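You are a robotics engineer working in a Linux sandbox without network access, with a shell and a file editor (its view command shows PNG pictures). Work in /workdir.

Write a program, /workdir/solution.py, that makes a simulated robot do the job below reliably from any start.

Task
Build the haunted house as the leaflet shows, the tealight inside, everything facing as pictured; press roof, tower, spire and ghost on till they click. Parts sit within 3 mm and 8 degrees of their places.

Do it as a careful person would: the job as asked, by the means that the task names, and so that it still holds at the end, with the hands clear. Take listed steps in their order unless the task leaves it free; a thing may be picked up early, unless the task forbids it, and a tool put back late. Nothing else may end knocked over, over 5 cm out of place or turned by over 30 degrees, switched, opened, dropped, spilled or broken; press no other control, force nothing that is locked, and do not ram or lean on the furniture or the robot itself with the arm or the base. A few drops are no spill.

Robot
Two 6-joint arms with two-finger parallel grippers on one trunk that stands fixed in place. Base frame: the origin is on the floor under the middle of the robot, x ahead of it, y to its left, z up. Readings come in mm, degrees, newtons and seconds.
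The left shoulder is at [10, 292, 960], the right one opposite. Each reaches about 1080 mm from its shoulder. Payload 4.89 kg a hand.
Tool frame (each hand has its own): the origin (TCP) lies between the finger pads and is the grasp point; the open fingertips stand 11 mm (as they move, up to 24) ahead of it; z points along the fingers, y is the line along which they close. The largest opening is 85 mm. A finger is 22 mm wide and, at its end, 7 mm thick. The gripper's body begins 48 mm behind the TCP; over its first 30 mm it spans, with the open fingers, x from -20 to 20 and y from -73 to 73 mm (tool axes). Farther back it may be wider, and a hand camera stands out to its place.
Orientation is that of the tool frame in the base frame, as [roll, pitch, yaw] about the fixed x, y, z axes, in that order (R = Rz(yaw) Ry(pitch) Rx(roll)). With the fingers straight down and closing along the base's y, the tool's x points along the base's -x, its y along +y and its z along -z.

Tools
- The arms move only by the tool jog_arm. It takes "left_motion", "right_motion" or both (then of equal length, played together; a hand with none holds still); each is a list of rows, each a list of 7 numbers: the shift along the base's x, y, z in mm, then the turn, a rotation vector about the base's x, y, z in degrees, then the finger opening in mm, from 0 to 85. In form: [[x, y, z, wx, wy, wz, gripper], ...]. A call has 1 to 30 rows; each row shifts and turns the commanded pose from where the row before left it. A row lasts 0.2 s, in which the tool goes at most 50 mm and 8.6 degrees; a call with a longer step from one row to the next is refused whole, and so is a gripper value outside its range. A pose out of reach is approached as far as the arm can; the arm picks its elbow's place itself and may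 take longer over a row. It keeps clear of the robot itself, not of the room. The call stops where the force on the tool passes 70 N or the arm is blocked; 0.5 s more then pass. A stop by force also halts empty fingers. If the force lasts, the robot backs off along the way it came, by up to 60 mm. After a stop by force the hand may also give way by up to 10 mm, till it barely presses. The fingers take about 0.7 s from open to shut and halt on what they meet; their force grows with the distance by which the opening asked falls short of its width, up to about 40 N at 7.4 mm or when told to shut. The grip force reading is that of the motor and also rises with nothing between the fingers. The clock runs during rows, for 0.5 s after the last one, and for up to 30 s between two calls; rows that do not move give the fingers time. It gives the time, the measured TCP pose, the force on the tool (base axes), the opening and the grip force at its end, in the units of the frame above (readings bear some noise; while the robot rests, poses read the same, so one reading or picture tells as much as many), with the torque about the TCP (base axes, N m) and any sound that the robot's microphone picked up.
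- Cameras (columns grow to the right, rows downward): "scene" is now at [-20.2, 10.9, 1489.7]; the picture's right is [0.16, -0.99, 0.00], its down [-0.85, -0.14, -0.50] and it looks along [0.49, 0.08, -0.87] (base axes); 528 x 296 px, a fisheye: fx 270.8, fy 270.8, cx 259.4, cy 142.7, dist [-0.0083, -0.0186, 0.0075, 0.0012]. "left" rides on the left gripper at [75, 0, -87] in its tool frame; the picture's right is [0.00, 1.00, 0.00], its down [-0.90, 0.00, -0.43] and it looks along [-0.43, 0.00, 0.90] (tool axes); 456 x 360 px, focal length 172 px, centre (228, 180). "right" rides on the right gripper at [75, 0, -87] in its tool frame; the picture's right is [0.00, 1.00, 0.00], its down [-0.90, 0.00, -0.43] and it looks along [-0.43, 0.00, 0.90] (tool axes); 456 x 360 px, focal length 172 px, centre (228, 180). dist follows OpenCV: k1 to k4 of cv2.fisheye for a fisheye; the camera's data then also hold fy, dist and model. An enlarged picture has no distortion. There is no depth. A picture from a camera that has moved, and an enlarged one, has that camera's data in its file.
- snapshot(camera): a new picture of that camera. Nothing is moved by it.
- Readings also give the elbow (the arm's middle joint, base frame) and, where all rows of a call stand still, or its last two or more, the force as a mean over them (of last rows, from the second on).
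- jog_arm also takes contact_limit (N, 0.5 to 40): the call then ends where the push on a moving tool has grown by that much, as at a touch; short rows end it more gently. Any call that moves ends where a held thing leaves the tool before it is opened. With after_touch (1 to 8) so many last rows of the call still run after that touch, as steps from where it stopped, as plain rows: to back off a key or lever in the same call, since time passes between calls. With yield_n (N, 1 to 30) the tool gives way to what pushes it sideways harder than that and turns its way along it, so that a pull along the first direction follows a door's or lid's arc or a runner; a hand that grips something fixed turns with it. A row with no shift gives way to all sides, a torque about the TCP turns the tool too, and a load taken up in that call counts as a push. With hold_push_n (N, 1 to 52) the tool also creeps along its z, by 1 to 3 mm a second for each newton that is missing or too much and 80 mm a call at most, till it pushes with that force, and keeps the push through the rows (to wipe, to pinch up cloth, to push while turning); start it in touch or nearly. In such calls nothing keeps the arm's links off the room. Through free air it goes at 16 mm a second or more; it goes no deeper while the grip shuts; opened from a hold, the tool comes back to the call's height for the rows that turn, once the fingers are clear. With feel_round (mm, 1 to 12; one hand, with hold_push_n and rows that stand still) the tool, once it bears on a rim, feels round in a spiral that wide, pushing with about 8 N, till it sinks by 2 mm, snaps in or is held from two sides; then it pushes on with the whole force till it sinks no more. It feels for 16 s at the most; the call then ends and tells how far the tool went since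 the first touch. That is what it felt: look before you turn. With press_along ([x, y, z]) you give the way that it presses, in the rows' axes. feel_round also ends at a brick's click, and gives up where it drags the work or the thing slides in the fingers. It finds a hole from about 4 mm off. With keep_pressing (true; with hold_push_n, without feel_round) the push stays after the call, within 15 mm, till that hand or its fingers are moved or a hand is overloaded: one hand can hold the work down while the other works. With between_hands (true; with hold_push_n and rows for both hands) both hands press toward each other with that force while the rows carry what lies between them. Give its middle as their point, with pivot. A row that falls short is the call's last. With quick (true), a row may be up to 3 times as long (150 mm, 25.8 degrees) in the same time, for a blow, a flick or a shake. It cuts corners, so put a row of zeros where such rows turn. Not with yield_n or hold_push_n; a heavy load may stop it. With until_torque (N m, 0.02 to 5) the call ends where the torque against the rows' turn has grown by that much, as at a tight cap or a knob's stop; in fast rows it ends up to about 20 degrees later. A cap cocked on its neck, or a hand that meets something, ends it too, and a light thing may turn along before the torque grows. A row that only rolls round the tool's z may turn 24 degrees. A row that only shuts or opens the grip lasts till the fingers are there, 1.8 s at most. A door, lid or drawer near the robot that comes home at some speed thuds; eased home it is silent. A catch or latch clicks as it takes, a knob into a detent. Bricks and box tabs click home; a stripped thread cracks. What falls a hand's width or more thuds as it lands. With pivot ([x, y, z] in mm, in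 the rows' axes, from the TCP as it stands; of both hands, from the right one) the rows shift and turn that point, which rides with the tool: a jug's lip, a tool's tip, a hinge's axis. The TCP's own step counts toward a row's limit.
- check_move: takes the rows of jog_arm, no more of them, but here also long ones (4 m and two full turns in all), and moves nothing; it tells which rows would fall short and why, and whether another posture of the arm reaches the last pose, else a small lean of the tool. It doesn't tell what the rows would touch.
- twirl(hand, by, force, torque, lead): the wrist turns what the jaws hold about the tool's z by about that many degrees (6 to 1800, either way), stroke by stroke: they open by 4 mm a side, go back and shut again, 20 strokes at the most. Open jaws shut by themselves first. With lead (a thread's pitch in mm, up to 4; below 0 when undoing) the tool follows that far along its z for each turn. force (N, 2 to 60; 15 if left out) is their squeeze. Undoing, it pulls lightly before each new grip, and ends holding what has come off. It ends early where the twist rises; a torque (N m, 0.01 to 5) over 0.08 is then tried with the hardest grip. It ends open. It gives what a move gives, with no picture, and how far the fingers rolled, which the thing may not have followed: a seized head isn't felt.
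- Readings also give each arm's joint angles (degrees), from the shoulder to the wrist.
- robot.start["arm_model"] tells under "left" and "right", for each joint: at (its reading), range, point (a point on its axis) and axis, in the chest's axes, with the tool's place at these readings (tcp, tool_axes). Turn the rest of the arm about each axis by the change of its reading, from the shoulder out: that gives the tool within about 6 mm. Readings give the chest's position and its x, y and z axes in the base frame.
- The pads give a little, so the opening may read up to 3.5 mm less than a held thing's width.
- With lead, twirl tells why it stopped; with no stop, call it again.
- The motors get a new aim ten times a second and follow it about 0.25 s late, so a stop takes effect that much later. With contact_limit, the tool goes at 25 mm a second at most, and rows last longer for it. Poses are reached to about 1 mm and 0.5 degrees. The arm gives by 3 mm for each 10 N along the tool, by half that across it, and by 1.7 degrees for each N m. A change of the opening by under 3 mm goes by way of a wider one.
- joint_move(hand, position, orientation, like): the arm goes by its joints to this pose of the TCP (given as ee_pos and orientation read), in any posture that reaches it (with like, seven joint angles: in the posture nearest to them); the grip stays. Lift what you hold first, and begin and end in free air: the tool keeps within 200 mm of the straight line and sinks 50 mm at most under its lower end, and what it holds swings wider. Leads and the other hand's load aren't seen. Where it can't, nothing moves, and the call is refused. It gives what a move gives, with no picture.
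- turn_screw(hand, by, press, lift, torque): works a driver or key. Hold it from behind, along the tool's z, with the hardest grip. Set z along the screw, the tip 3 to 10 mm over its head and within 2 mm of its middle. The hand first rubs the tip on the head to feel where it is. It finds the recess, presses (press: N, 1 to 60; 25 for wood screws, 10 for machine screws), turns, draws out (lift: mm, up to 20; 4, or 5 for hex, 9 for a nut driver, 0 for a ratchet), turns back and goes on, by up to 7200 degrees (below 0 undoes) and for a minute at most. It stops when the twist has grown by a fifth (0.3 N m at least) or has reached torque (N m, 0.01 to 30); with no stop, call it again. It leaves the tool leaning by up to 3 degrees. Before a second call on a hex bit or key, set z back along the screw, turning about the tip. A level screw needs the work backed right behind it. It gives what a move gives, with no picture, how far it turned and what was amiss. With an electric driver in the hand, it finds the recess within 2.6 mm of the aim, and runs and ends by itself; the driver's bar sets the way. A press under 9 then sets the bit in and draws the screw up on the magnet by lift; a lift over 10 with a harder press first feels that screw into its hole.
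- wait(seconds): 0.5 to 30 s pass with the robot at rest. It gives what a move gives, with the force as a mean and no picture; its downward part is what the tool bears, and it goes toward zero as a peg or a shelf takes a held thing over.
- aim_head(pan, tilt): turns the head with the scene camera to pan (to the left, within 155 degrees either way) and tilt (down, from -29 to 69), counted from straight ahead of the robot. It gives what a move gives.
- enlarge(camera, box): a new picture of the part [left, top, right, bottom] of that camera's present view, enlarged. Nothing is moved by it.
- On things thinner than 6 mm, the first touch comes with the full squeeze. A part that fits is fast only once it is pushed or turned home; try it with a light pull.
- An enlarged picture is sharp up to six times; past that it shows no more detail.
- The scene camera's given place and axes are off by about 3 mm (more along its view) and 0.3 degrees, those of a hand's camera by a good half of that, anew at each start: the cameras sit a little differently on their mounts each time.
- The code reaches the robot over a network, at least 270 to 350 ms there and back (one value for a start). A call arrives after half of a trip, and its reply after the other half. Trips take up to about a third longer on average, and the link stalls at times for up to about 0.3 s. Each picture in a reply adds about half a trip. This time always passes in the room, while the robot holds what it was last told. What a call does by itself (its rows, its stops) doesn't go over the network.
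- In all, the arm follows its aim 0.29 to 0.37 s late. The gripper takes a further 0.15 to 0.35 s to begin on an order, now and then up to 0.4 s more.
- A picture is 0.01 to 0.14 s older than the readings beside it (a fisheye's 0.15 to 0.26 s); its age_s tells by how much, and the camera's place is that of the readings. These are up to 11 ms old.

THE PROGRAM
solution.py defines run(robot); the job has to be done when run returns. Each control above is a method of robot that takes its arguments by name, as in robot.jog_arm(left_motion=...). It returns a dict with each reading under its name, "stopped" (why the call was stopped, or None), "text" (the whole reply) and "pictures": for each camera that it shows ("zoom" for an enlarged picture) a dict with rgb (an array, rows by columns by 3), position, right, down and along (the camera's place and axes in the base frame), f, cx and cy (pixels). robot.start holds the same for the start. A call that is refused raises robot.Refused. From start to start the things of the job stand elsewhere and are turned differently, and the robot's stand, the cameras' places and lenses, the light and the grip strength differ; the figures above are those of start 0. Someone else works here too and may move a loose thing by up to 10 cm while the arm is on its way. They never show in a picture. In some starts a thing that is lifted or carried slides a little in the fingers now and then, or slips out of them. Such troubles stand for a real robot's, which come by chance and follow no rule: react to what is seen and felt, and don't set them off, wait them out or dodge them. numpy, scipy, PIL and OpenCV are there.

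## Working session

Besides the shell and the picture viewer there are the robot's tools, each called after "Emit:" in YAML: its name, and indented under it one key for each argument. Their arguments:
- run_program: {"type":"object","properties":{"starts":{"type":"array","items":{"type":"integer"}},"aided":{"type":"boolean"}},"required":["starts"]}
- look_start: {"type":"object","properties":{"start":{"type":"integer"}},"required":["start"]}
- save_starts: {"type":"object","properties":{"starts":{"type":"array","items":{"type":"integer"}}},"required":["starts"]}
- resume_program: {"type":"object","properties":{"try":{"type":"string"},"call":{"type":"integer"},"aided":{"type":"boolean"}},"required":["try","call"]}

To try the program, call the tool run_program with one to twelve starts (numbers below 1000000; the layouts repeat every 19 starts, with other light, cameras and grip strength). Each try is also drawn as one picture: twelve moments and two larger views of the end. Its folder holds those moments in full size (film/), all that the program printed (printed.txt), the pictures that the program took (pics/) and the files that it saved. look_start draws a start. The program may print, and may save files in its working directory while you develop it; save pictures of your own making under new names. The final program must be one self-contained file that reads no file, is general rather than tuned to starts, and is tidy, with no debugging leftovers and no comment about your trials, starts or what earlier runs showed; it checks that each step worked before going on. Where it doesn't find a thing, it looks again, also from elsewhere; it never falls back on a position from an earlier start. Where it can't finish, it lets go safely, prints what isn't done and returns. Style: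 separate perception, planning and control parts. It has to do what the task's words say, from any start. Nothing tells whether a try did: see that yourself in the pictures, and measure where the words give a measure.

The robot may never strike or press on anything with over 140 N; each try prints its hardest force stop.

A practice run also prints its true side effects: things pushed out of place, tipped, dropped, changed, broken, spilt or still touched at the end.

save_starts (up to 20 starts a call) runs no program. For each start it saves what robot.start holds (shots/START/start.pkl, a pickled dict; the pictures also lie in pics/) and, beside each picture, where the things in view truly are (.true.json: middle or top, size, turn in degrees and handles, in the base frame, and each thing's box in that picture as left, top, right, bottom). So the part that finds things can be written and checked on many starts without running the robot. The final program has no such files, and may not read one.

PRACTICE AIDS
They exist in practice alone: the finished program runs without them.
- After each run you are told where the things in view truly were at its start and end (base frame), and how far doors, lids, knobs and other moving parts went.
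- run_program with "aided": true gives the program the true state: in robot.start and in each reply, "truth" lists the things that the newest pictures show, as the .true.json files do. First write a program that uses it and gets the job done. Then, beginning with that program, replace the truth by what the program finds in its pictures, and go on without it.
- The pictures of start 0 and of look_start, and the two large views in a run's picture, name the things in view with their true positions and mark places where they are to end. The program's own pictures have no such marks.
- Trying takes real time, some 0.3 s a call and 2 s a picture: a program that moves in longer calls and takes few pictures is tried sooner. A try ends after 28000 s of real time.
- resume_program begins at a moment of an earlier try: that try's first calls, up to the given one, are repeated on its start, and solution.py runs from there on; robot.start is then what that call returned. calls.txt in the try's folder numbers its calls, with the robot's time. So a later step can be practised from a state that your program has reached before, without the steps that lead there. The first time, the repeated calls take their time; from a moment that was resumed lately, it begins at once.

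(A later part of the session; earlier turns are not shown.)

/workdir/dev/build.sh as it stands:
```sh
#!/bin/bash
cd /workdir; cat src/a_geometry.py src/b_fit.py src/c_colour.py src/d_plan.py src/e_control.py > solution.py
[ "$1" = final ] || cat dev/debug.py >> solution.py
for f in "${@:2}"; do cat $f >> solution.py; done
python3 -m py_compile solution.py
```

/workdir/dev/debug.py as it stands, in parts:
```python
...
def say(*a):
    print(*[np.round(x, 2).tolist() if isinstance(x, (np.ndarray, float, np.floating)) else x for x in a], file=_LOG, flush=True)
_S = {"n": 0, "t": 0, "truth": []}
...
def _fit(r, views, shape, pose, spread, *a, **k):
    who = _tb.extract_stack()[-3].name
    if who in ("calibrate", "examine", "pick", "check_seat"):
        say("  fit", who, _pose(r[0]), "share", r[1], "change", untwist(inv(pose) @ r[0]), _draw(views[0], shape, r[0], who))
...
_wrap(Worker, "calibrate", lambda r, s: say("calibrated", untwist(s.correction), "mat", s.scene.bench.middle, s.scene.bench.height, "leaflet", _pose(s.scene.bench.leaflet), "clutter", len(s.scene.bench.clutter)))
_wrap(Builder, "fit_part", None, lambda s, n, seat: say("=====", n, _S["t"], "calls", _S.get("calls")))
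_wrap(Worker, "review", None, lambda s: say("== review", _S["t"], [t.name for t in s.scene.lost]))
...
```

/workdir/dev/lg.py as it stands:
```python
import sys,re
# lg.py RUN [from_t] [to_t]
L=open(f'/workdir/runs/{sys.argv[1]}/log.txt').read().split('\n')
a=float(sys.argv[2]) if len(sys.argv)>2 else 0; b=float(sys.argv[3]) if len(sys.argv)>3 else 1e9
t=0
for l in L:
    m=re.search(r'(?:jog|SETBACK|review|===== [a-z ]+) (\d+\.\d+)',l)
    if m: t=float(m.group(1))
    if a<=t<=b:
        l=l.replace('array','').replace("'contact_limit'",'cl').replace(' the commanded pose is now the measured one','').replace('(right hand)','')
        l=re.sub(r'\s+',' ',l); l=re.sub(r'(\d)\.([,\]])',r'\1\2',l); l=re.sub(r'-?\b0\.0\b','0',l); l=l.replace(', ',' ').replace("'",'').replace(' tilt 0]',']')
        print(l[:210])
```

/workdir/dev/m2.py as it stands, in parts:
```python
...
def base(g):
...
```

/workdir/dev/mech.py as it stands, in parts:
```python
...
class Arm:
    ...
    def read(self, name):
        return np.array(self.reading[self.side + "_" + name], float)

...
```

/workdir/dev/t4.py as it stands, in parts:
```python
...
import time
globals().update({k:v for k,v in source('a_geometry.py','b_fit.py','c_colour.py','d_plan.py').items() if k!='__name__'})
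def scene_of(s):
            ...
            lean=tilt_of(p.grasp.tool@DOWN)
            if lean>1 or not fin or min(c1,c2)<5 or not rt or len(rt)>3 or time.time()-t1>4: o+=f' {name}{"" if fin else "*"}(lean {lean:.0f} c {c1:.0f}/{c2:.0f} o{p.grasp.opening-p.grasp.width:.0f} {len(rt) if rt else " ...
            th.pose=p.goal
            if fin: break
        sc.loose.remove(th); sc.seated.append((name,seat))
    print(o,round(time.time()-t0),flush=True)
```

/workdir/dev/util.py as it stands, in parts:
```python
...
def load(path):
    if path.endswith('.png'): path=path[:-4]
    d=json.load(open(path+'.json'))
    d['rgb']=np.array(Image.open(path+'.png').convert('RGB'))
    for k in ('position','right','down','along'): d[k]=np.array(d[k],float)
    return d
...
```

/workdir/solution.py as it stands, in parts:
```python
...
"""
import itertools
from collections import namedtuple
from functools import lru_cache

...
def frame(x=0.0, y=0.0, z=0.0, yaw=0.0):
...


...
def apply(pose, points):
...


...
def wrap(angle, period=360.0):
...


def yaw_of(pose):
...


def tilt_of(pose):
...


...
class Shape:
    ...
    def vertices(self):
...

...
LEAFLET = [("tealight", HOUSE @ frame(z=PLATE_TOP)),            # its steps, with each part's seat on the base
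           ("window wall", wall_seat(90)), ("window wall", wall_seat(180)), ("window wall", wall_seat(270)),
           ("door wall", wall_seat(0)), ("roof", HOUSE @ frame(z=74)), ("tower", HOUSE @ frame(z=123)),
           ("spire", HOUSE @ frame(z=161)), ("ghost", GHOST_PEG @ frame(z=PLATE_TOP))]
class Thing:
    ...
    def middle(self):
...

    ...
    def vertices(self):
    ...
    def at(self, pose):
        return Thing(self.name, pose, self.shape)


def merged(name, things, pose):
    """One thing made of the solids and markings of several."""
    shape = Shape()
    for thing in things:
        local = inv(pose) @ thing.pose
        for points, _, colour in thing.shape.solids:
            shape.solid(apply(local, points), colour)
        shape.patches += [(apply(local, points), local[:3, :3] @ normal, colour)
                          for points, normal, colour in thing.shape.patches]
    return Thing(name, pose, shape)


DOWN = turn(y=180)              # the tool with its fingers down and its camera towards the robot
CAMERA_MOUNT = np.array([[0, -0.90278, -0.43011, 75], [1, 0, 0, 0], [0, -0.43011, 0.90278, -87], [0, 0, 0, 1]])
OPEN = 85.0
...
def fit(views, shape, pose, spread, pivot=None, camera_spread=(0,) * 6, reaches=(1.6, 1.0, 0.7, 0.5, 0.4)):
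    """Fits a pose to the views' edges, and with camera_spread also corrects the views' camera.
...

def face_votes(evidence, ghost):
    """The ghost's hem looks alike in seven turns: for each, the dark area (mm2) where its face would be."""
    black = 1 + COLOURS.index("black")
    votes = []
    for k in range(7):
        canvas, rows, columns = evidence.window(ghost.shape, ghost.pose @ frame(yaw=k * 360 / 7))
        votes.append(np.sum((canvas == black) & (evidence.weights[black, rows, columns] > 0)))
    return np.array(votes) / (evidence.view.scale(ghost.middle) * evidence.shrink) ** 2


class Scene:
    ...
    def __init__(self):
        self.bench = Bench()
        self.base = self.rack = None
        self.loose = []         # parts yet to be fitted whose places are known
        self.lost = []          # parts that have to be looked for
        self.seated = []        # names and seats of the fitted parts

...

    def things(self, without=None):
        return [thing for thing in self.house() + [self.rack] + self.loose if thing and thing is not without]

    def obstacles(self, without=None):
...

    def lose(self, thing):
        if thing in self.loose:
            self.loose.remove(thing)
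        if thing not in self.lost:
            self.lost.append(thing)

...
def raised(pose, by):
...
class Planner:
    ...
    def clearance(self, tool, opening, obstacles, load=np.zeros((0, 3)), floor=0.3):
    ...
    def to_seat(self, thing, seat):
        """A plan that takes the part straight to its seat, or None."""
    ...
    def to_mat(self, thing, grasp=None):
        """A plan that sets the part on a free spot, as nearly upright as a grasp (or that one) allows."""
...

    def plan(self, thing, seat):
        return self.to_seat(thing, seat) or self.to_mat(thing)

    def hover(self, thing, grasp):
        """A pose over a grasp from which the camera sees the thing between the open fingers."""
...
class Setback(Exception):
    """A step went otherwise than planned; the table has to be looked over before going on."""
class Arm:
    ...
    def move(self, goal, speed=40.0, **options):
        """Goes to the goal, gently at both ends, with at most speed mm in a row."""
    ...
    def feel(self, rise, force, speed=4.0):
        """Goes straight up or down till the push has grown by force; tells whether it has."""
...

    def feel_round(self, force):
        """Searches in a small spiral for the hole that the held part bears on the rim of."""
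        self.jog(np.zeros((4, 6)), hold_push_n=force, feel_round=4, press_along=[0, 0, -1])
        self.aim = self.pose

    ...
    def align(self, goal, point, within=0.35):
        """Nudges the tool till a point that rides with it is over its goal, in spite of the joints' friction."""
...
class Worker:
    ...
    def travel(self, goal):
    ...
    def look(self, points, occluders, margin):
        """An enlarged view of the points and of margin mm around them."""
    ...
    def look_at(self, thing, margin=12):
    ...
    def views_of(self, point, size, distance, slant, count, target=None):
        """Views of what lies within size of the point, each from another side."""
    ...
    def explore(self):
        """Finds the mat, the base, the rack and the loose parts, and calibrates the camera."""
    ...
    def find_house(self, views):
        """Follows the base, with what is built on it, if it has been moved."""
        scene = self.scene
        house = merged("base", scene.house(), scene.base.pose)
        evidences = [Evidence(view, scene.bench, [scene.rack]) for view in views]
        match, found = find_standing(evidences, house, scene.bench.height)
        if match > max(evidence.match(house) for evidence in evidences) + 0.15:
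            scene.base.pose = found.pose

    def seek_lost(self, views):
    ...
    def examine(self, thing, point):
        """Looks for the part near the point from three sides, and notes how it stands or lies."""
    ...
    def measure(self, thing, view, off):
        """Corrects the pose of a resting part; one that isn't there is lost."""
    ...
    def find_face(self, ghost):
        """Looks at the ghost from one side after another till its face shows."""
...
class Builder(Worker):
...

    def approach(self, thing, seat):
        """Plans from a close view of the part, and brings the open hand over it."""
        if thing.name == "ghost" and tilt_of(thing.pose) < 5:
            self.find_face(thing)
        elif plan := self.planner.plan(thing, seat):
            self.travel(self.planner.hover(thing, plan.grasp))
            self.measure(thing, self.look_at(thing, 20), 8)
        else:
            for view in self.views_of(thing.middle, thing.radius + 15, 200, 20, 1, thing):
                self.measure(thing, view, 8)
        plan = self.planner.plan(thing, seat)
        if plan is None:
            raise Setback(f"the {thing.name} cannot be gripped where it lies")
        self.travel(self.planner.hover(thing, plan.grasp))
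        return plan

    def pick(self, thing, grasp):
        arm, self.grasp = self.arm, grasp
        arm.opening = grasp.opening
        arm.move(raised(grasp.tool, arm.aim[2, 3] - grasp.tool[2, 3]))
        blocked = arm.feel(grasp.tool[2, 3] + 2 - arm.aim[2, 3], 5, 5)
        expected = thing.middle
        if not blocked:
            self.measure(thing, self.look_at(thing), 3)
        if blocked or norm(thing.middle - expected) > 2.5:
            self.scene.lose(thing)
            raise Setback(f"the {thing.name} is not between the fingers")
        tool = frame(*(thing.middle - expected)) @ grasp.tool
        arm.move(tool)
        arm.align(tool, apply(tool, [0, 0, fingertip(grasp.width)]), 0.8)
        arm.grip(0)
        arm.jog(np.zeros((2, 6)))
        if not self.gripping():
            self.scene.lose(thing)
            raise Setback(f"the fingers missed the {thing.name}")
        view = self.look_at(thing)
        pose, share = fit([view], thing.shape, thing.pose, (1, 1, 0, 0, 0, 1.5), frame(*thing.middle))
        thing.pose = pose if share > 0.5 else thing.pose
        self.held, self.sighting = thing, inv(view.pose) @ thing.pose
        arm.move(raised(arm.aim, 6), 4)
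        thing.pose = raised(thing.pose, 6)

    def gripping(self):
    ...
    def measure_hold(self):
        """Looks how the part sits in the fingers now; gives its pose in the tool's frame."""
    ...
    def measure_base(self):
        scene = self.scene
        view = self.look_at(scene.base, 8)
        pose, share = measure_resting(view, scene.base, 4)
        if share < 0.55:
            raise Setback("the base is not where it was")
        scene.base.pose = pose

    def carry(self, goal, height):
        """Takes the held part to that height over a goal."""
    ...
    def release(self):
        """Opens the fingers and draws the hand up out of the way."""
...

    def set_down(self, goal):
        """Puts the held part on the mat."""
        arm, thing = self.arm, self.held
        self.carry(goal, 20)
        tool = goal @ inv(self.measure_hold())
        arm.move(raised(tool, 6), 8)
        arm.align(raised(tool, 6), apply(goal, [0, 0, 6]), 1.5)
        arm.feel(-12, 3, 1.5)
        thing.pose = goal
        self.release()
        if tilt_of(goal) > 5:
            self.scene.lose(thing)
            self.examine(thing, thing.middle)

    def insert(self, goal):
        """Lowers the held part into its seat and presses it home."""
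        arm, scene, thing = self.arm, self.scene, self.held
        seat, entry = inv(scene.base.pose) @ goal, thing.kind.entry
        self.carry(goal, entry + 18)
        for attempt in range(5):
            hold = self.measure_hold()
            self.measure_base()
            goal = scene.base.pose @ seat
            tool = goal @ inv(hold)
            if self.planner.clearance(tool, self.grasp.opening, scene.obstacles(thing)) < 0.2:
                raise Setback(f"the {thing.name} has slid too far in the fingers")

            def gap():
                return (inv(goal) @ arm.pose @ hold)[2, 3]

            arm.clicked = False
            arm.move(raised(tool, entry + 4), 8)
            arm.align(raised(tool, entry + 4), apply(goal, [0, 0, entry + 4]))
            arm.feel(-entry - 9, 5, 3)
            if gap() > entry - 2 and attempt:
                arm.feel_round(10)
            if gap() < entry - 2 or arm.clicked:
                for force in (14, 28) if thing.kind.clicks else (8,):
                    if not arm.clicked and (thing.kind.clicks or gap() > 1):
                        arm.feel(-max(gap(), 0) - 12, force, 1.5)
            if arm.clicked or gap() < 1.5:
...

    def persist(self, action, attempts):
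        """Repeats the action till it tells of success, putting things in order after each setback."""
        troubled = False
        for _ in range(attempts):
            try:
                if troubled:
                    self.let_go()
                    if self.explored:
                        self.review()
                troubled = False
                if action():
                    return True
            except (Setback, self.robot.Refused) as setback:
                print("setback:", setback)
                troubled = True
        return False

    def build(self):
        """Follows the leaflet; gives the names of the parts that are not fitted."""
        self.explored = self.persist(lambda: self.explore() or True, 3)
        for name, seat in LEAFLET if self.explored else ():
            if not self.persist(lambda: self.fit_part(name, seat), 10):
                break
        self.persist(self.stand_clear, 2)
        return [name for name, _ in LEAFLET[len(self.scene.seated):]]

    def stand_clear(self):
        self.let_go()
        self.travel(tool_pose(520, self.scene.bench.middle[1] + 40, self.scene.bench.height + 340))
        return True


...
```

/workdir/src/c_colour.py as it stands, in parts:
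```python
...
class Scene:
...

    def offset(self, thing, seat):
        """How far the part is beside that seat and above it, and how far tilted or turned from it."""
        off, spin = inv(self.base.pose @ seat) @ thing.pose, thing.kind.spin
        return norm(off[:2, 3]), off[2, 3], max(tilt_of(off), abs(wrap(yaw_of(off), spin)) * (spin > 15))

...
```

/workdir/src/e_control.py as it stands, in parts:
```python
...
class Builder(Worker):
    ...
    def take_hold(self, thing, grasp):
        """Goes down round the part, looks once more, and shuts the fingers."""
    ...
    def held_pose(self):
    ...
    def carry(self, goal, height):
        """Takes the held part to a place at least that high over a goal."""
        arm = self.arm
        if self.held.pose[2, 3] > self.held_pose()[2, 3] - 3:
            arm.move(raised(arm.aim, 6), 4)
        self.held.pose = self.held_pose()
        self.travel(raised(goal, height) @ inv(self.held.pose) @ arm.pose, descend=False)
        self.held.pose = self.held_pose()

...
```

```bash
cd /workdir && cat > /tmp/edit.py <<'EOF'
import re
def sub(path, old, new, count=1):
    s = open(path).read()
    assert s.count(old) >= 1, (path, old)
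    assert count != 1 or s.count(old) == 1, (path, old, s.count(old))
    open(path, 'w').write(s.replace(old, new))
def between(path, first, last, new):
    s = open(path).read()
    a = s.index(first); b = s.index(last, a) if last else len(s)
    open(path, 'w').write(s[:a] + new + s[b:])
A, B, C, D, E = (f'/workdir/src/{n}.py' for n in ('a_geometry', 'b_fit', 'c_colour', 'd_plan', 'e_control'))
sub(A, "import itertools\n", "import itertools\nimport re\n")
sub(A, '''        return Thing(self.name, pose, self.shape)

''', '''        return Thing(self.name, pose, self.shape)

    def offset(self, goal):
        """How far the part is beside that pose and above it, and how far tilted or turned from it."""
        off, spin = inv(goal) @ self.pose, self.kind.spin
        return norm(off[:2, 3]), off[2, 3], max(tilt_of(off), abs(wrap(yaw_of(off), spin)) * (spin > 15))

    def sits(self, seat):
        beside, above, turned = self.offset(seat)
        return np.hypot(beside, above) < 2.5 and turned < 6

    def has_entered(self, seat):
        """Whether the part is past the rim of that seat."""
        beside, above, _ = self.offset(seat)
        return beside < 4 and tilt_of(self.pose) < 6 and -8 < above < max(1.5, 0.8 * self.kind.entry - 1)

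''')
sub(D, "return self.to_seat(thing, seat) or self.to_mat(thing)", "return seat is not None and self.to_seat(thing, seat) or self.to_mat(thing)")
sub(D, "    def plan(self, thing, seat):\n", '''    def plan(self, thing, seat):
        """A plan to the seat if one is given and can be reached, else to the mat."""
''')
between(C, "        self.seated = []", "    def things(self", '''        self.seated = {}        # the fitted parts, by the number of their step

    def open_steps(self):
        return [step for step in range(len(LEAFLET)) if step not in self.seated]

    def house(self):
        return [self.base, *self.seated.values()] if self.base else []

    def place_house(self, pose):
        self.base.pose = pose
        for step, thing in self.seated.items():
            thing.pose = pose @ LEAFLET[step][1]

    def seat(self, thing, step):
        self.loose.remove(thing)
        self.seated[step] = thing
        self.place_house(self.base.pose)

''')
sub(C, '''    def lose(self, thing):
''', '''    def lose(self, thing):
        self.seated = {step: part for step, part in self.seated.items() if part is not thing}
''')
between(C, "\n    def offset(self, thing, seat):", None, "")
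sub(C, '''def face_votes(''', '''def is_there(view, thing):
    pose, share = fit([view], thing.shape, thing.pose, (1.5, 1.5, 1, 1, 1, 2), frame(*thing.middle))
    return share > 0.5 and thing.at(pose).sits(thing.pose)


def face_votes(''')
sub(E, "            scene.base.pose = found.pose\n", "            scene.place_house(found.pose)\n")
sub(E, '''    def feel_round(self, force):''', '''    def lower(self, goal):
        """Goes over the goal and straight down to it; tells whether something has stopped it on the way."""
        self.move(raised(goal, self.aim[2, 3] - goal[2, 3]))
        return self.feel(goal[2, 3] - self.aim[2, 3], 5, 5)

    def feel_round(self, force):''')
between(E, "    def approach(self, thing, seat):", "        plan = self.planner.plan(thing, seat)\n        if plan is None", '''    def approach(self, thing, seat):
        """Plans from a close view of the part, and brings the open hand over it."""
        if plan := self.planner.plan(thing, seat):
            self.travel(self.planner.hover(thing, plan.grasp))
        for view in [self.look_at(thing, 20)] if plan else self.views_of(thing.middle, thing.radius + 15, 200, 20, 1):
            self.measure(thing, view, 8)
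''')
sub(E, '''        arm.move(raised(grasp.tool, arm.aim[2, 3] - grasp.tool[2, 3]))
        blocked = arm.feel(grasp.tool[2, 3] + 2 - arm.aim[2, 3], 5, 5)
        expected = thing.middle
''', '''        blocked, expected = arm.lower(raised(grasp.tool, 2)), thing.middle
''')
sub(E, "                base.pose = pose\n                return off == 4", "                self.scene.place_house(pose)\n                return off == 4")
sub(E, '''        if self.held.pose[2, 3] > self.held_pose()[2, 3] - 3:
            arm.move(raised(arm.aim, 6), 4)
''', '''        arm.move(raised(arm.aim, 6), 4)
''')
between(E, "    def set_down(self, goal):", "    def persist(self", '''    def set_down(self, goal):
        """Puts the held part on the mat."""
        arm, thing = self.arm, self.held
        self.carry(goal, 20)
        if not arm.lower(raised(goal, 6) @ inv(self.measure_hold())):
            arm.feel(-14, 3, 1.5)
        thing.pose = goal
        self.release()
        if tilt_of(goal) > 5:
            self.scene.lose(thing)
            self.examine(thing, thing.middle)

    def line_up(self, seat):
        """Brings the held part just over its seat, going by fresh views of both."""
        arm, scene, thing = self.arm, self.scene, self.held
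        entry = thing.kind.entry
        for _ in range(5):
            beside, above, turned = thing.offset(scene.base.pose @ seat)
            if beside > 8 or turned > 8 or above < entry + 6:
                self.carry(scene.base.pose @ seat, entry + 18)
            hold = self.measure_hold()
            if not self.measure_base():
                continue
            goal = scene.base.pose @ seat
            tool = goal @ inv(hold)
            if self.planner.clearance(tool, self.grasp.opening, scene.obstacles(thing)) < 0.2:
                raise Setback(f"the hand has no room to fit the {thing.name} as it holds it")
            close = thing.offset(goal)[1] < entry + 35
            if arm.lower(raised(tool, entry + (4 if close else 18))):
                raise Setback(f"something is in the way of the {thing.name}")
            if close:
                return arm.align(raised(tool, entry + 4), apply(goal, [0, 0, entry + 4]))
            thing.pose = self.held_pose()
        raise Setback("the base does not stay in place")

    def press_home(self, goal, search=False):
        """Pushes the held part down into its seat, searching for it if asked to; tells whether it is in."""
        arm, thing = self.arm, self.held

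        def gap():
            thing.pose = self.held_pose()
            return thing.offset(goal)[1]

        arm.feel(-gap() - 5, 5, 3)
        if search and not arm.clicked and gap() > 0 and not thing.has_entered(goal):
            arm.feel_round(10)
        for force in (14, 28) if thing.kind.clicks else (8,):
            if not arm.clicked and (gap() > 1 or thing.kind.clicks) and thing.has_entered(goal):
                arm.feel(-max(gap(), 0) - 12, force, 1.5)
        if arm.clicked and gap() > 1:       # the hand gives way after a touch, and may have raised the house
            arm.move(raised(arm.aim, -gap()), 2)
        if thing.kind.clicks and not arm.clicked:
            self.measure_hold()
        return arm.clicked or gap() < 1.5 or not thing.kind.clicks and thing.has_entered(goal)

    def insert(self, seat):
        """Takes the held part to its seat and presses it home."""
        arm, thing = self.arm, self.held
        for attempt in range(5):
            self.line_up(seat)
            if self.press_home(self.scene.base.pose @ seat, attempt > 0 or thing.kind.clicks):
                return
            arm.move(raised(arm.aim, thing.kind.entry + 18 - thing.offset(self.scene.base.pose @ seat)[1]), 6)
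            arm.aim, thing.pose = arm.pose, self.held_pose()
        raise Setback(f"the {thing.name} does not go into its seat")

    def check_seats(self, parts):
        """Looks whether the parts sit in their seats, if need be from other sides; one that doesn't is lost."""
        self.measure_base()
        overall = self.look(np.concatenate([part.vertices for part in parts]), [], 12)
        for part in parts:
            overall.occluders[:-1] = self.scene.things(part)
            others = self.views_of(part.middle, part.radius + 10, 200, 30, 2, part)
            if not any(is_there(view, part) for view in itertools.chain([overall], others)):
                self.scene.lose(part)
                raise Setback(f"the {part.name} is not in its seat")

    def fit_part(self):
        """One attempt at the leaflet's next step; tells whether its part is fitted."""
        scene = self.scene
        step = scene.open_steps()[0]
        name, seat = LEAFLET[step]
        goal = scene.base.pose @ seat
        parts = [part for part in scene.loose if part.name == name]
        if not parts:
            raise Setback(f"no {name} is in sight")
        thing = min(parts, key=lambda part: (not part.has_entered(goal), part is not self.last, -part.middle[0]))
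        self.last, entered = thing, thing.has_entered(goal)
        if thing.kind.clicks or not thing.sits(goal):
            facing_known = name != "ghost" or entered or tilt_of(thing.pose) < 5 and self.find_face(thing)
            plan = self.approach(thing, seat if facing_known else None)
            self.take_hold(thing, plan.grasp)
            if entered:
                self.press_home(goal)
            elif plan.final:
                self.insert(inv(scene.base.pose) @ plan.goal)
            else:
                self.set_down(plan.goal)
                return False
            self.release()
        scene.seat(thing, step)
        self.check_seats([thing] if thing.kind.clicks else list(scene.seated.values()))
        return True

    def let_go(self):
        """Frees the hand safely: a part still in it goes onto the mat, unless it has clicked into the house."""
        arm, thing = self.arm, self.held
        if thing and self.gripping() and not arm.clicked:
            hold = self.measure_hold()
            plan = self.planner.to_mat(thing, self.grasp._replace(tool=thing.pose @ inv(hold)))
            if plan:
                return self.set_down(plan.goal)
            arm.feel(self.scene.bench.height - thing.vertices[:, 2].min(), 4)
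        if thing:
            self.scene.lose(thing)
        if arm.opening != OPEN:
            self.release()

''')
between(E, "        self.explored = self.persist(lambda: self.explore() or True, 3)", "    def stand_clear(self):", '''        self.explored = self.persist(lambda: self.explore() or True, 3)
        for _ in range(2 * len(LEAFLET) if self.explored else 0):
            if not self.scene.open_steps() or not self.persist(self.fit_part, 10):
                break
        self.persist(self.stand_clear, 2)
        return [LEAFLET[step][0] for step in self.scene.open_steps()]

''')
G = '/workdir/dev/debug.py'
sub(G, '("calibrate", "examine", "pick", "check_seat")', '("calibrate", "measure_anywhere", "take_hold", "is_there")')
sub(G, 'lambda s, n, seat: say("=====", n, _S["t"], "calls", _S.get("calls"))', 'lambda s: say("=====", LEAFLET[s.scene.open_steps()[0]][0], _S["t"])')
T = '/workdir/dev/t4.py'
sub(T, "len(rt)>3", "len(rt)>2")
sub(T, "        sc.loose.remove(th); sc.seated.append((name,seat))", "        sc.seat(th,sc.open_steps()[0])")
EOF
python3 /tmp/edit.py && dev/build.sh dev && python3 -m pyflakes solution.py 2>/dev/null | head; cd dev && timeout 300 python3 t4.py 2 4 5
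```

```text
2: tealight(lean 10 c 20/4 o17 2 14s) roof(lean 10 c 8/32 o17 3 1s) ghost*(lean 30 c 15/40 o17 2 30s) ghost(lean 0 c 35/4 o17 2 14s) 66
4: roof(lean 0 c 5/34 o17 3 1s) spire(lean 10 c 8/15 o17 3 8s) ghost(lean 0 c 4/4 o17 2 10s) 24
5: ghost(lean 20 c 2/2 o9 3 17s) 25
```

Emit:
run_program:
  starts: [4,5,2,6,7,8]
  aided: true

```text
start 4: the program ran to its end; ended at 687 s after 323 calls; force stops 0; side effects: none; picture: runs/017_start4/film.png
truly, at the start (base frame, mm): house base middle [735.0, -320.0, 780.0], turned 92.0 degrees; door wall middle [688.0, -188.0, 778.0], turned -90.0 degrees; window wall middle [733.0, -188.0, 778.0], turned -90.0 degrees; window wall middle [778.0, -188.0, 778.0], turned -90.0 degrees; window wall middle [823.0, -188.0, 778.0], turned -90.0 degrees; battery tealight middle [610.0, -175.0, 757.0], turned 158.0 degrees; house roof middle [776.0, -534.0, 768.0], turned 0.0 degrees; house tower middle [592.0, -493.0, 762.0], turned 70.0 degrees; tower spire middle [643.0, -597.0, 770.0], turned -119.0 degrees; yard ghost middle [931.0, -334.0, 761.0], turned 0.0 degrees; grinning pumpkin middle [636.0, -28.0, 755.0], turned -76.0 degrees; top hat middle [631.0, 57.0, 753.0], turned -90.0 degrees; toy candle middle [738.0, 2.0, 770.0], turned -90.0 degrees; raven middle [610.0, 134.0, 757.0], turned -102.0 degrees; picket fence middle [781.0, -36.0, 766.0], turned -90.0 degrees; picket fence middle [781.0, 40.0, 766.0], turned -90.0 degrees
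truly, at the end (base frame, mm): house base middle [737.0, -320.0, 780.0], turned 91.0 degrees; door wall middle [761.0, -343.0, 785.0], turned 91.0 degrees; window wall middle [729.0, -377.0, 785.0], turned -179.0 degrees; window wall middle [695.0, -345.0, 785.0], turned 91.0 degrees; window wall middle [727.0, -312.0, 785.0], turned -179.0 degrees; battery tealight middle [728.0, -344.0, 767.0], turned 145.0 degrees; house roof middle [728.0, -344.0, 842.0], turned 2.0 degrees; house tower middle [728.0, -344.0, 885.0], turned 91.0 degrees; tower spire middle [728.0, -344.0, 931.0], turned -28.0 degrees; yard ghost middle [767.0, -267.0, 771.0], turned 91.0 degrees; raven middle [610.0, 134.0, 757.0], turned -102.0 degrees
the haunted house is built
CHECK ok

start 5: the program ran to its end; ended at 1329 s after 543 calls; force stops 0; side effects: none; picture: runs/017_start5/film.png
truly, at the start (base frame, mm): house base middle [788.0, -233.0, 780.0], turned -163.0 degrees; door wall middle [638.0, -88.0, 778.0], turned -90.0 degrees; window wall middle [683.0, -88.0, 778.0], turned -90.0 degrees; window wall middle [728.0, -88.0, 778.0], turned -90.0 degrees; window wall middle [773.0, -88.0, 778.0], turned -90.0 degrees; battery tealight middle [542.0, -43.0, 757.0], turned 109.0 degrees; house roof middle [604.0, -244.0, 768.0], turned -149.0 degrees; house tower middle [610.0, -391.0, 762.0], turned 100.0 degrees; tower spire middle [729.0, -389.0, 770.0], turned -93.0 degrees; yard ghost middle [684.0, -497.0, 761.0], turned 4.0 degrees; toy candle middle [688.0, 102.0, 770.0], turned -90.0 degrees; picket fence middle [731.0, 64.0, 766.0], turned -90.0 degrees; grinning pumpkin middle [586.0, 72.0, 755.0], turned -76.0 degrees; grave cross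 middle [786.0, 64.0, 779.0], turned -90.0 degrees; picket fence middle [731.0, 140.0, 766.0], turned -90.0 degrees; top hat middle [581.0, 157.0, 753.0], turned -90.0 degrees
truly, at the end (base frame, mm): house base middle [788.0, -233.0, 780.0], turned -164.0 degrees; door wall middle [804.0, -204.0, 785.0], turned -163.0 degrees; window wall middle [845.0, -226.0, 785.0], turned -74.0 degrees; window wall middle [823.0, -268.0, 785.0], turned -164.0 degrees; window wall middle [782.0, -245.0, 785.0], turned 106.0 degrees; battery tealight middle [813.0, -235.0, 767.0], turned 97.0 degrees; house roof middle [813.0, -236.0, 842.0], turned -164.0 degrees; house tower middle [813.0, -236.0, 885.0], turned 106.0 degrees; tower spire middle [813.0, -236.0, 931.0], turned -77.0 degrees; yard ghost middle [729.0, -219.0, 771.0], turned -161.0 degrees; raven middle [560.0, 234.0, 757.0], turned -102.0 degrees; graveyard plinth middle [701.0, 307.0, 771.0], turned -90.0 degrees; top hat middle [581.0, 157.0, 753.0], turned -90.0 degrees; grinning pumpkin middle [586.0, 72.0, 755.0], turned -76.0 degrees
setback: stopped in row 7 (right hand): the held thing left the tool; the commanded pose is now the measured one
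setback: stopped in row 13 (right hand): the held thing left the tool; the commanded pose is now the measured one
setback: the window wall is not where it was
setback: stopped in row 7 (right hand): the held thing left the tool; the commanded pose is now the measured one
the haunted house is built
CHECK ok

start 2: the program ran to its end; ended at 928 s after 402 calls; force stops 0; side effects: none; picture: runs/017_start2/film.png
truly, at the start (base frame, mm): house base middle [770.0, -286.0, 780.0], turned -4.0 degrees; door wall middle [739.0, -138.0, 778.0], turned -90.0 degrees; window wall middle [784.0, -138.0, 778.0], turned -90.0 degrees; window wall middle [829.0, -138.0, 778.0], turned -90.0 degrees; window wall middle [874.0, -138.0, 778.0], turned -90.0 degrees; battery tealight middle [952.0, -186.0, 757.0], turned 146.0 degrees; house roof middle [755.0, -513.0, 768.0], turned 20.0 degrees; house tower middle [956.0, -387.0, 762.0], turned -54.0 degrees; tower spire middle [621.0, -138.0, 770.0], turned -177.0 degrees; yard ghost middle [912.0, -576.0, 761.0], turned 109.0 degrees; grinning pumpkin middle [686.0, 22.0, 755.0], turned -76.0 degrees; top hat middle [681.0, 107.0, 753.0], turned -90.0 degrees; raven middle [660.0, 184.0, 757.0], turned -102.0 degrees; toy candle middle [788.0, 52.0, 770.0], turned -90.0 degrees; picket fence middle [831.0, 14.0, 766.0], turned -90.0 degrees; picket fence middle [831.0, 90.0, 766.0], turned -90.0 degrees
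truly, at the end (base frame, mm): house base middle [769.0, -287.0, 780.0], turned -4.0 degrees; door wall middle [743.0, -308.0, 785.0], turned 176.0 degrees; window wall middle [713.0, -273.0, 785.0], turned -94.0 degrees; window wall middle [748.0, -242.0, 785.0], turned 176.0 degrees; window wall middle [778.0, -278.0, 785.0], turned -94.0 degrees; battery tealight middle [745.0, -276.0, 767.0], turned -166.0 degrees; house roof middle [746.0, -275.0, 842.0], turned 85.0 degrees; house tower middle [746.0, -275.0, 885.0], turned -95.0 degrees; tower spire middle [746.0, -275.0, 931.0], turned 179.0 degrees; yard ghost middle [818.0, -322.0, 771.0], turned -4.0 degrees; raven middle [660.0, 184.0, 757.0], turned -102.0 degrees
setback: the tealight is not where it was
setback: the door wall is not where it was
the haunted house is built
CHECK ok

start 6: the program ran to its end; ended at 751 s after 355 calls; force stops 0; side effects: none; picture: runs/017_start6/film.png
truly, at the start (base frame, mm): house base middle [765.0, -259.0, 780.0], turned -144.0 degrees; door wall middle [739.0, -88.0, 778.0], turned -90.0 degrees; window wall middle [784.0, -88.0, 778.0], turned -90.0 degrees; window wall middle [829.0, -88.0, 778.0], turned -90.0 degrees; window wall middle [874.0, -88.0, 778.0], turned -90.0 degrees; battery tealight middle [880.0, -7.0, 757.0], turned 169.0 degrees; house roof middle [869.0, -436.0, 768.0], turned -151.0 degrees; house tower middle [911.0, -214.0, 762.0], turned -119.0 degrees; tower spire middle [629.0, -415.0, 770.0], turned -124.0 degrees; yard ghost middle [599.0, -332.0, 761.0], turned 136.0 degrees; raven middle [660.0, 234.0, 757.0], turned -102.0 degrees
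truly, at the end (base frame, mm): house base middle [764.0, -258.0, 780.0], turned -145.0 degrees; door wall middle [770.0, -225.0, 785.0], turned -145.0 degrees; window wall middle [816.0, -234.0, 785.0], turned 125.0 degrees; window wall middle [808.0, -280.0, 785.0], turned -145.0 degrees; window wall middle [762.0, -272.0, 785.0], turned 125.0 degrees; house roof middle [789.0, -253.0, 842.0], turned -56.0 degrees; house tower middle [789.0, -253.0, 885.0], turned -56.0 degrees; tower spire middle [789.0, -253.0, 931.0], turned -89.0 degrees; yard ghost middle [703.0, -263.0, 771.0], turned -144.0 degrees; raven middle [660.0, 234.0, 757.0], turned -102.0 degrees
setback: the ghost is not where it was
the haunted house is built
CHECK ok

start 7: the program ran to its end; ended at 15 s after 11 calls; force stops 0; side effects: none; picture: runs/017_start7/film.png
truly, at the start (base frame, mm): house base middle [740.0, -269.0, 780.0], turned -84.0 degrees; door wall middle [739.0, -88.0, 778.0], turned -90.0 degrees; window wall middle [784.0, -88.0, 778.0], turned -90.0 degrees; window wall middle [829.0, -88.0, 778.0], turned -90.0 degrees; window wall middle [874.0, -88.0, 778.0], turned -90.0 degrees; battery tealight middle [795.0, -408.0, 757.0], turned 92.0 degrees; house roof middle [894.0, -309.0, 768.0], turned -74.0 degrees; house tower middle [655.0, -102.0, 762.0], turned 156.0 degrees; tower spire middle [656.0, -490.0, 770.0], turned 126.0 degrees; yard ghost middle [823.0, -524.0, 761.0], turned 40.0 degrees; grinning pumpkin middle [686.0, 72.0, 755.0], turned -76.0 degrees; top hat middle [681.0, 157.0, 753.0], turned -90.0 degrees; toy candle middle [788.0, 102.0, 770.0], turned -90.0 degrees; raven middle [660.0, 234.0, 757.0], turned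 -102.0 degrees; picket fence middle [831.0, 64.0, 766.0], turned -90.0 degrees; picket fence middle [831.0, 140.0, 766.0], turned -90.0 degrees
truly, at the end (base frame, mm): house base middle [740.0, -269.0, 780.0], turned -84.0 degrees; door wall middle [739.0, -88.0, 778.0], turned -90.0 degrees; window wall middle [784.0, -88.0, 778.0], turned -90.0 degrees; window wall middle [829.0, -88.0, 778.0], turned -90.0 degrees; window wall middle [874.0, -88.0, 778.0], turned -90.0 degrees; battery tealight middle [795.0, -408.0, 757.0], turned 92.0 degrees; house roof middle [894.0, -309.0, 768.0], turned -74.0 degrees; house tower middle [655.0, -102.0, 762.0], turned 156.0 degrees; tower spire middle [656.0, -490.0, 770.0], turned 126.0 degrees; yard ghost middle [823.0, -524.0, 761.0], turned 40.0 degrees; raven middle [660.0, 234.0, 757.0], turned -102.0 degrees
setback: stopped in row 4 (right hand): the arm was blocked (forearm on something outside); the commanded pose is now the measured one
setback: stopped in row 3 (right hand): the arm was blocked (forearm on something outside); the commanded pose is now the measured one
setback: stopped in row 3 (right hand): the arm was blocked (forearm on something outside); the commanded pose is now the measured one
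setback: stopped in row 3 (right hand): the arm was blocked (forearm on something outside); the commanded pose is now the measured one
setback: stopped in row 3 (right hand): the arm was blocked (forearm on something outside); the commanded pose is now the measured one
not fitted: tealight, window wall, window wall, window wall, door wall, roof, tower, spire, ghost
CHECK [('tealight', ([48.0, -164.0, -10.0], 0, 0)), ('window wall', ([33.0, 189.0, -7.0], 84, 0)), ('window wall', ([4.0, 153.0, -7.0], -6, 0)), ('window wall', ([40.0, 123.0, -7.0], 84, 0)), ('door wall', ([24.0, 160.0, -7.0], -6, 0)), ('roof', ([147.0, -65.0, -74.0], 10, 0)), ('tower', ([-92.0, 142.0, -123.0], -30, 0)), ('spire', ([-91.0, -246.0, -161.0], 0, 0)), ('ghost', ([107.0, -200.0, -10.0], 124, 0))]

start 8: the program ran to its end; ended at 1075 s after 453 calls; force stops 0; side effects: none; picture: runs/017_start8/film.png
truly, at the start (base frame, mm): house base middle [634.0, -399.0, 780.0], turned 178.0 degrees; door wall middle [539.0, -188.0, 778.0], turned -90.0 degrees; window wall middle [584.0, -188.0, 778.0], turned -90.0 degrees; window wall middle [629.0, -188.0, 778.0], turned -90.0 degrees; window wall middle [674.0, -188.0, 778.0], turned -90.0 degrees; battery tealight middle [439.0, -584.0, 757.0], turned 16.0 degrees; house roof middle [592.0, -562.0, 768.0], turned 45.0 degrees; house tower middle [487.0, -349.0, 762.0], turned 85.0 degrees; tower spire middle [435.0, -210.0, 770.0], turned -144.0 degrees; yard ghost middle [399.0, -334.0, 761.0], turned -130.0 degrees; grinning pumpkin middle [486.0, -28.0, 755.0], turned -76.0 degrees; toy candle middle [588.0, 2.0, 770.0], turned -90.0 degrees; top hat middle [481.0, 57.0, 753.0], turned -90.0 degrees; picket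 fence middle [631.0, -36.0, 766.0], turned -90.0 degrees; picket fence middle [631.0, 40.0, 766.0], turned -90.0 degrees; grave cross middle [686.0, -36.0, 779.0], turned -90.0 degrees
truly, at the end (base frame, mm): house base middle [633.0, -399.0, 780.0], turned 177.0 degrees; door wall middle [658.0, -377.0, 785.0], turned -3.0 degrees; window wall middle [689.0, -412.0, 785.0], turned 88.0 degrees; window wall middle [655.0, -443.0, 785.0], turned 177.0 degrees; window wall middle [623.0, -408.0, 785.0], turned 87.0 degrees; battery tealight middle [657.0, -410.0, 767.0], turned 43.0 degrees; house roof middle [656.0, -410.0, 842.0], turned -3.0 degrees; house tower middle [656.0, -410.0, 885.0], turned 87.0 degrees; tower spire middle [656.0, -410.0, 931.0], turned -162.0 degrees; yard ghost middle [582.0, -366.0, 771.0], turned 177.0 degrees; leg bone middle [664.0, 431.0, 767.0], turned -180.0 degrees; leg bone middle [664.0, 469.0, 767.0], turned 180.0 degrees; arm bone middle [665.0, 393.0, 768.0], turned 180.0 degrees; arm bone middle [665.0, 355.0, 768.0], turned 180.0 degrees; graveyard plinth middle [601.0, 207.0, 771.0], turned -90.0 degrees; raven middle [460.0, 134.0, 757.0], turned -102.0 degrees
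setback: stopped in row 15 (right hand): the held thing left the tool; the commanded pose is now the measured one
setback: stopped in row 9 (right hand): the held thing left the tool; the commanded pose is now the measured one
setback: the door wall is not where it was
the haunted house is built
CHECK ok
```

```bash
cd /workdir && python3 dev/lg.py 017_start7; cat runs/017_start7/calls.txt | cut -c1-260; python3 - <<'EOF'
import pickle,numpy as np
for s in range(19):
    S=pickle.load(open(f'/workdir/shots/{s}/start.pkl','rb'))
    print(s,S['right_ee_pos'],S['right_orientation'],S['right_joint angles'],S['right_elbow'],S['left_ee_pos'],S['chest position'])
EOF
```

```text
!!! SETBACK 3.8 stopped in row 4 : the arm was blocked (forearm on something outside);
 jog 6.1 {} [506.5 -459.4 1090.8 yaw 0 tilt 0.1] [-0.9 0 0.1] 85.1 TOUCH [the right forearm leant on something up to 58 N stops so far: 1 stopped in row 4 : the arm was blocked (forearm on something outside);]
!!! SETBACK 6.1 stopped in row 3 : the arm was blocked (forearm on something outside);
 jog 8.8 {} [506.3 -450.1 1089.8 yaw 0.4 tilt 0.2] [0.6 0 -0.1] 85.1 TOUCH [the right forearm leant on something up to 71 N hardest press of base trunk or arm so far: 70 N stops so far: 2 stopped in row 3 : the
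!!! SETBACK 8.8 stopped in row 3 : the arm was blocked (forearm on something outside);
 jog 10.8 {} [507.7 -459.5 1089.6 yaw 0.4 tilt 0.1] [-0.3 0.4 0.4] 85.1 TOUCH [the right forearm leant on something up to 24 N hardest press of base trunk or arm so far: 70 N stops so far: 3 stopped in row 3 : 
!!! SETBACK 10.8 stopped in row 3 : the arm was blocked (forearm on something outside);
 jog 12.9 {} [507.5 -452.5 1088.2 yaw 1.0 tilt 0.4] [-0.3 -0.2 0.7] 85.1 TOUCH [the right forearm leant on something up to 91 N hardest press of base trunk or arm so far: 86 N stops so far: 4 stopped in row 3 :
!!! SETBACK 12.9 stopped in row 3 : the arm was blocked (forearm on something outside);
 jog 14.2 {} [507.1 -460.0 1088.6 yaw 0.9 tilt 0.4] [0 0 0.8] 85.1 TOUCH [the right forearm leant on something up to 25 N hardest press of base trunk or arm so far: 86 N stops so far: 5 stopped in row 3 : the a
CHECK [(tealight ([48.0 -164.0 -10.0] 0 0)) (window wall ([33.0 189.0 -7.0] 84 0)) (window wall ([4.0 153.0 -7.0] -6 0)) (window wall ([40.0 123.0 -7.0] 84 0)) (door wall ([24.0 160.0 -7.0] -6 0)) (roof ([147.0

1 3.8 s jog_arm
2 4.1 s enlarge
3 6.1 s jog_arm
4 6.4 s enlarge
5 8.8 s jog_arm
6 9.1 s enlarge
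7 10.8 s jog_arm
8 12.9 s jog_arm
9 14.2 s jog_arm
10 14.5 s snapshot
11 14.9 s snapshot
0 [480.1, -411.2, 1037.3] [-180.0, 0.0, -180.0] [-17.4, -11.0, 0.0, 115.5, 104.5, 90.0, -17.4] [-14.9, -387.2, 1377.3] [645.0, 46.1, 1012.3] [0.0, -0.1, 959.9]
1 [528.7, -426.9, 1011.1] [179.9, -0.1, -180.0] [-17.5, -2.7, 0.0, 112.2, 109.5, 89.9, -17.5] [41.1, -406.5, 1383.5] [558.9, 40.1, 1046.9] [-0.2, -0.0, 960.0]
2 [562.7, -408.6, 1041.2] [-180.0, 0.0, 180.0] [-14.2, 0.8, 0.0, 104.2, 105.1, 90.0, -14.2] [70.7, -416.5, 1384.1] [560.3, 20.8, 1051.8] [-0.1, 0.1, 959.7]
3 [355.1, -434.0, 1013.5] [-180.0, 0.0, -180.0] [-29.7, -31.7, 0.0, 131.4, 99.7, 90.0, -29.7] [-130.7, -302.9, 1319.9] [560.2, -19.3, 1080.3] [0.1, 0.0, 960.0]
4 [515.3, -564.7, 1089.4] [-180.0, 0.1, 179.9] [-33.9, -4.1, 0.0, 101.8, 97.8, 90.0, -33.9] [38.3, -396.2, 1382.5] [556.7, -63.0, 1068.1] [-0.0, -0.0, 960.0]
5 [615.5, -418.0, 995.1] [179.9, 0.0, 180.0] [-13.8, 10.0, 0.0, 101.2, 111.1, 89.9, -13.8] [131.8, -429.5, 1379.9] [644.9, 51.2, 1009.7] [0.1, 0.1, 960.0]
6 [400.7, -392.1, 1075.2] [-180.0, 0.0, 180.0] [-18.4, -24.5, 0.0, 118.8, 94.3, 90.0, -18.4] [-104.4, -357.4, 1347.1] [436.6, 500.8, 1018.7] [0.0, 0.0, 960.0]
7 [495.9, -420.3, 1089.9] [180.0, 0.0, 180.0] [-17.9, -10.1, 0.0, 106.9, 96.8, 90.0, -17.9] [-7.5, -391.1, 1376.0] [559.3, 34.9, 1047.6] [0.1, -0.2, 960.1]
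8 [351.2, -522.8, 1034.1] [180.0, 0.0, 180.0] [-45.2, -29.7, 0.0, 127.5, 97.8, 90.0, -45.2] [-84.9, -264.8, 1325.7] [468.0, -76.5, 1048.2] [-0.0, -0.0, 960.0]
9 [437.1, -443.3, 1036.6] [180.0, 0.0, -180.0] [-24.3, -17.7, 0.0, 120.4, 102.8, 90.0, -24.3] [-55.3, -358.5, 1364.6] [558.2, -49.1, 1038.9] [-0.0, -0.1, 959.9]
10 [472.0, -421.9, 1095.2] [-180.0, 0.0, 180.0] [-19.2, -13.7, 0.0, 108.9, 95.2, 90.0, -19.2] [-35.6, -379.6, 1373.5] [559.5, 33.2, 1091.6] [0.0, 0.0, 959.9]
11 [434.9, -353.8, 1081.0] [-180.0, 0.0, 180.0] [-10.6, -18.3, 0.0, 114.3, 95.9, 90.0, -10.6] [-68.3, -390.8, 1364.3] [558.6, 46.3, 1092.9] [-0.1, 0.2, 960.0]
12 [540.3, -426.2, 1062.4] [-180.0, 0.0, 180.0] [-16.9, -3.0, 0.0, 104.8, 101.8, 90.0, -16.9] [40.3, -406.2, 1386.9] [559.9, 23.9, 1035.2] [-0.1, 0.1, 959.8]
13 [408.2, -384.4, 1062.2] [-180.0, 0.0, -180.0] [-16.6, -23.0, 0.0, 119.9, 96.9, 90.0, -16.6] [-97.2, -369.0, 1349.3] [557.2, 59.2, 1043.5] [0.1, -0.1, 960.0]
14 [402.4, -390.3, 1039.6] [-180.0, 0.0, -180.0] [-18.0, -23.5, 0.0, 123.5, 100.0, 90.0, -18.0] [-98.5, -358.2, 1347.5] [560.0, -23.4, 1023.4] [-0.0, -0.0, 960.1]
15 [416.7, -374.9, 1080.7] [180.0, 0.1, 180.0] [-14.7, -21.7, 0.0, 116.4, 94.8, 89.9, -14.6] [-89.9, -374.1, 1356.1] [631.1, 63.8, 989.9] [-0.1, 0.1, 960.0]
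16 [440.2, -525.1, 1042.5] [-179.9, 0.0, -180.0] [-35.3, -15.3, 0.0, 117.9, 102.7, 90.0, -35.3] [-28.2, -349.8, 1370.5] [554.3, -81.6, 1026.5] [0.1, 0.0, 960.0]
17 [458.6, -322.2, 1052.5] [180.0, 0.0, -180.0] [-5.3, -13.1, 0.0, 114.8, 101.7, 90.0, -5.3] [-36.0, -399.8, 1374.2] [620.8, 89.6, 1026.0] [0.0, 0.1, 960.0]
18 [421.1, -370.0, 1067.6] [180.0, 0.1, -180.0] [-13.7, -20.7, 0.0, 117.7, 97.1, 90.0, -13.7] [-83.7, -377.6, 1358.9] [559.8, 22.7, 1041.4] [0.0, 0.0, 960.0]
```

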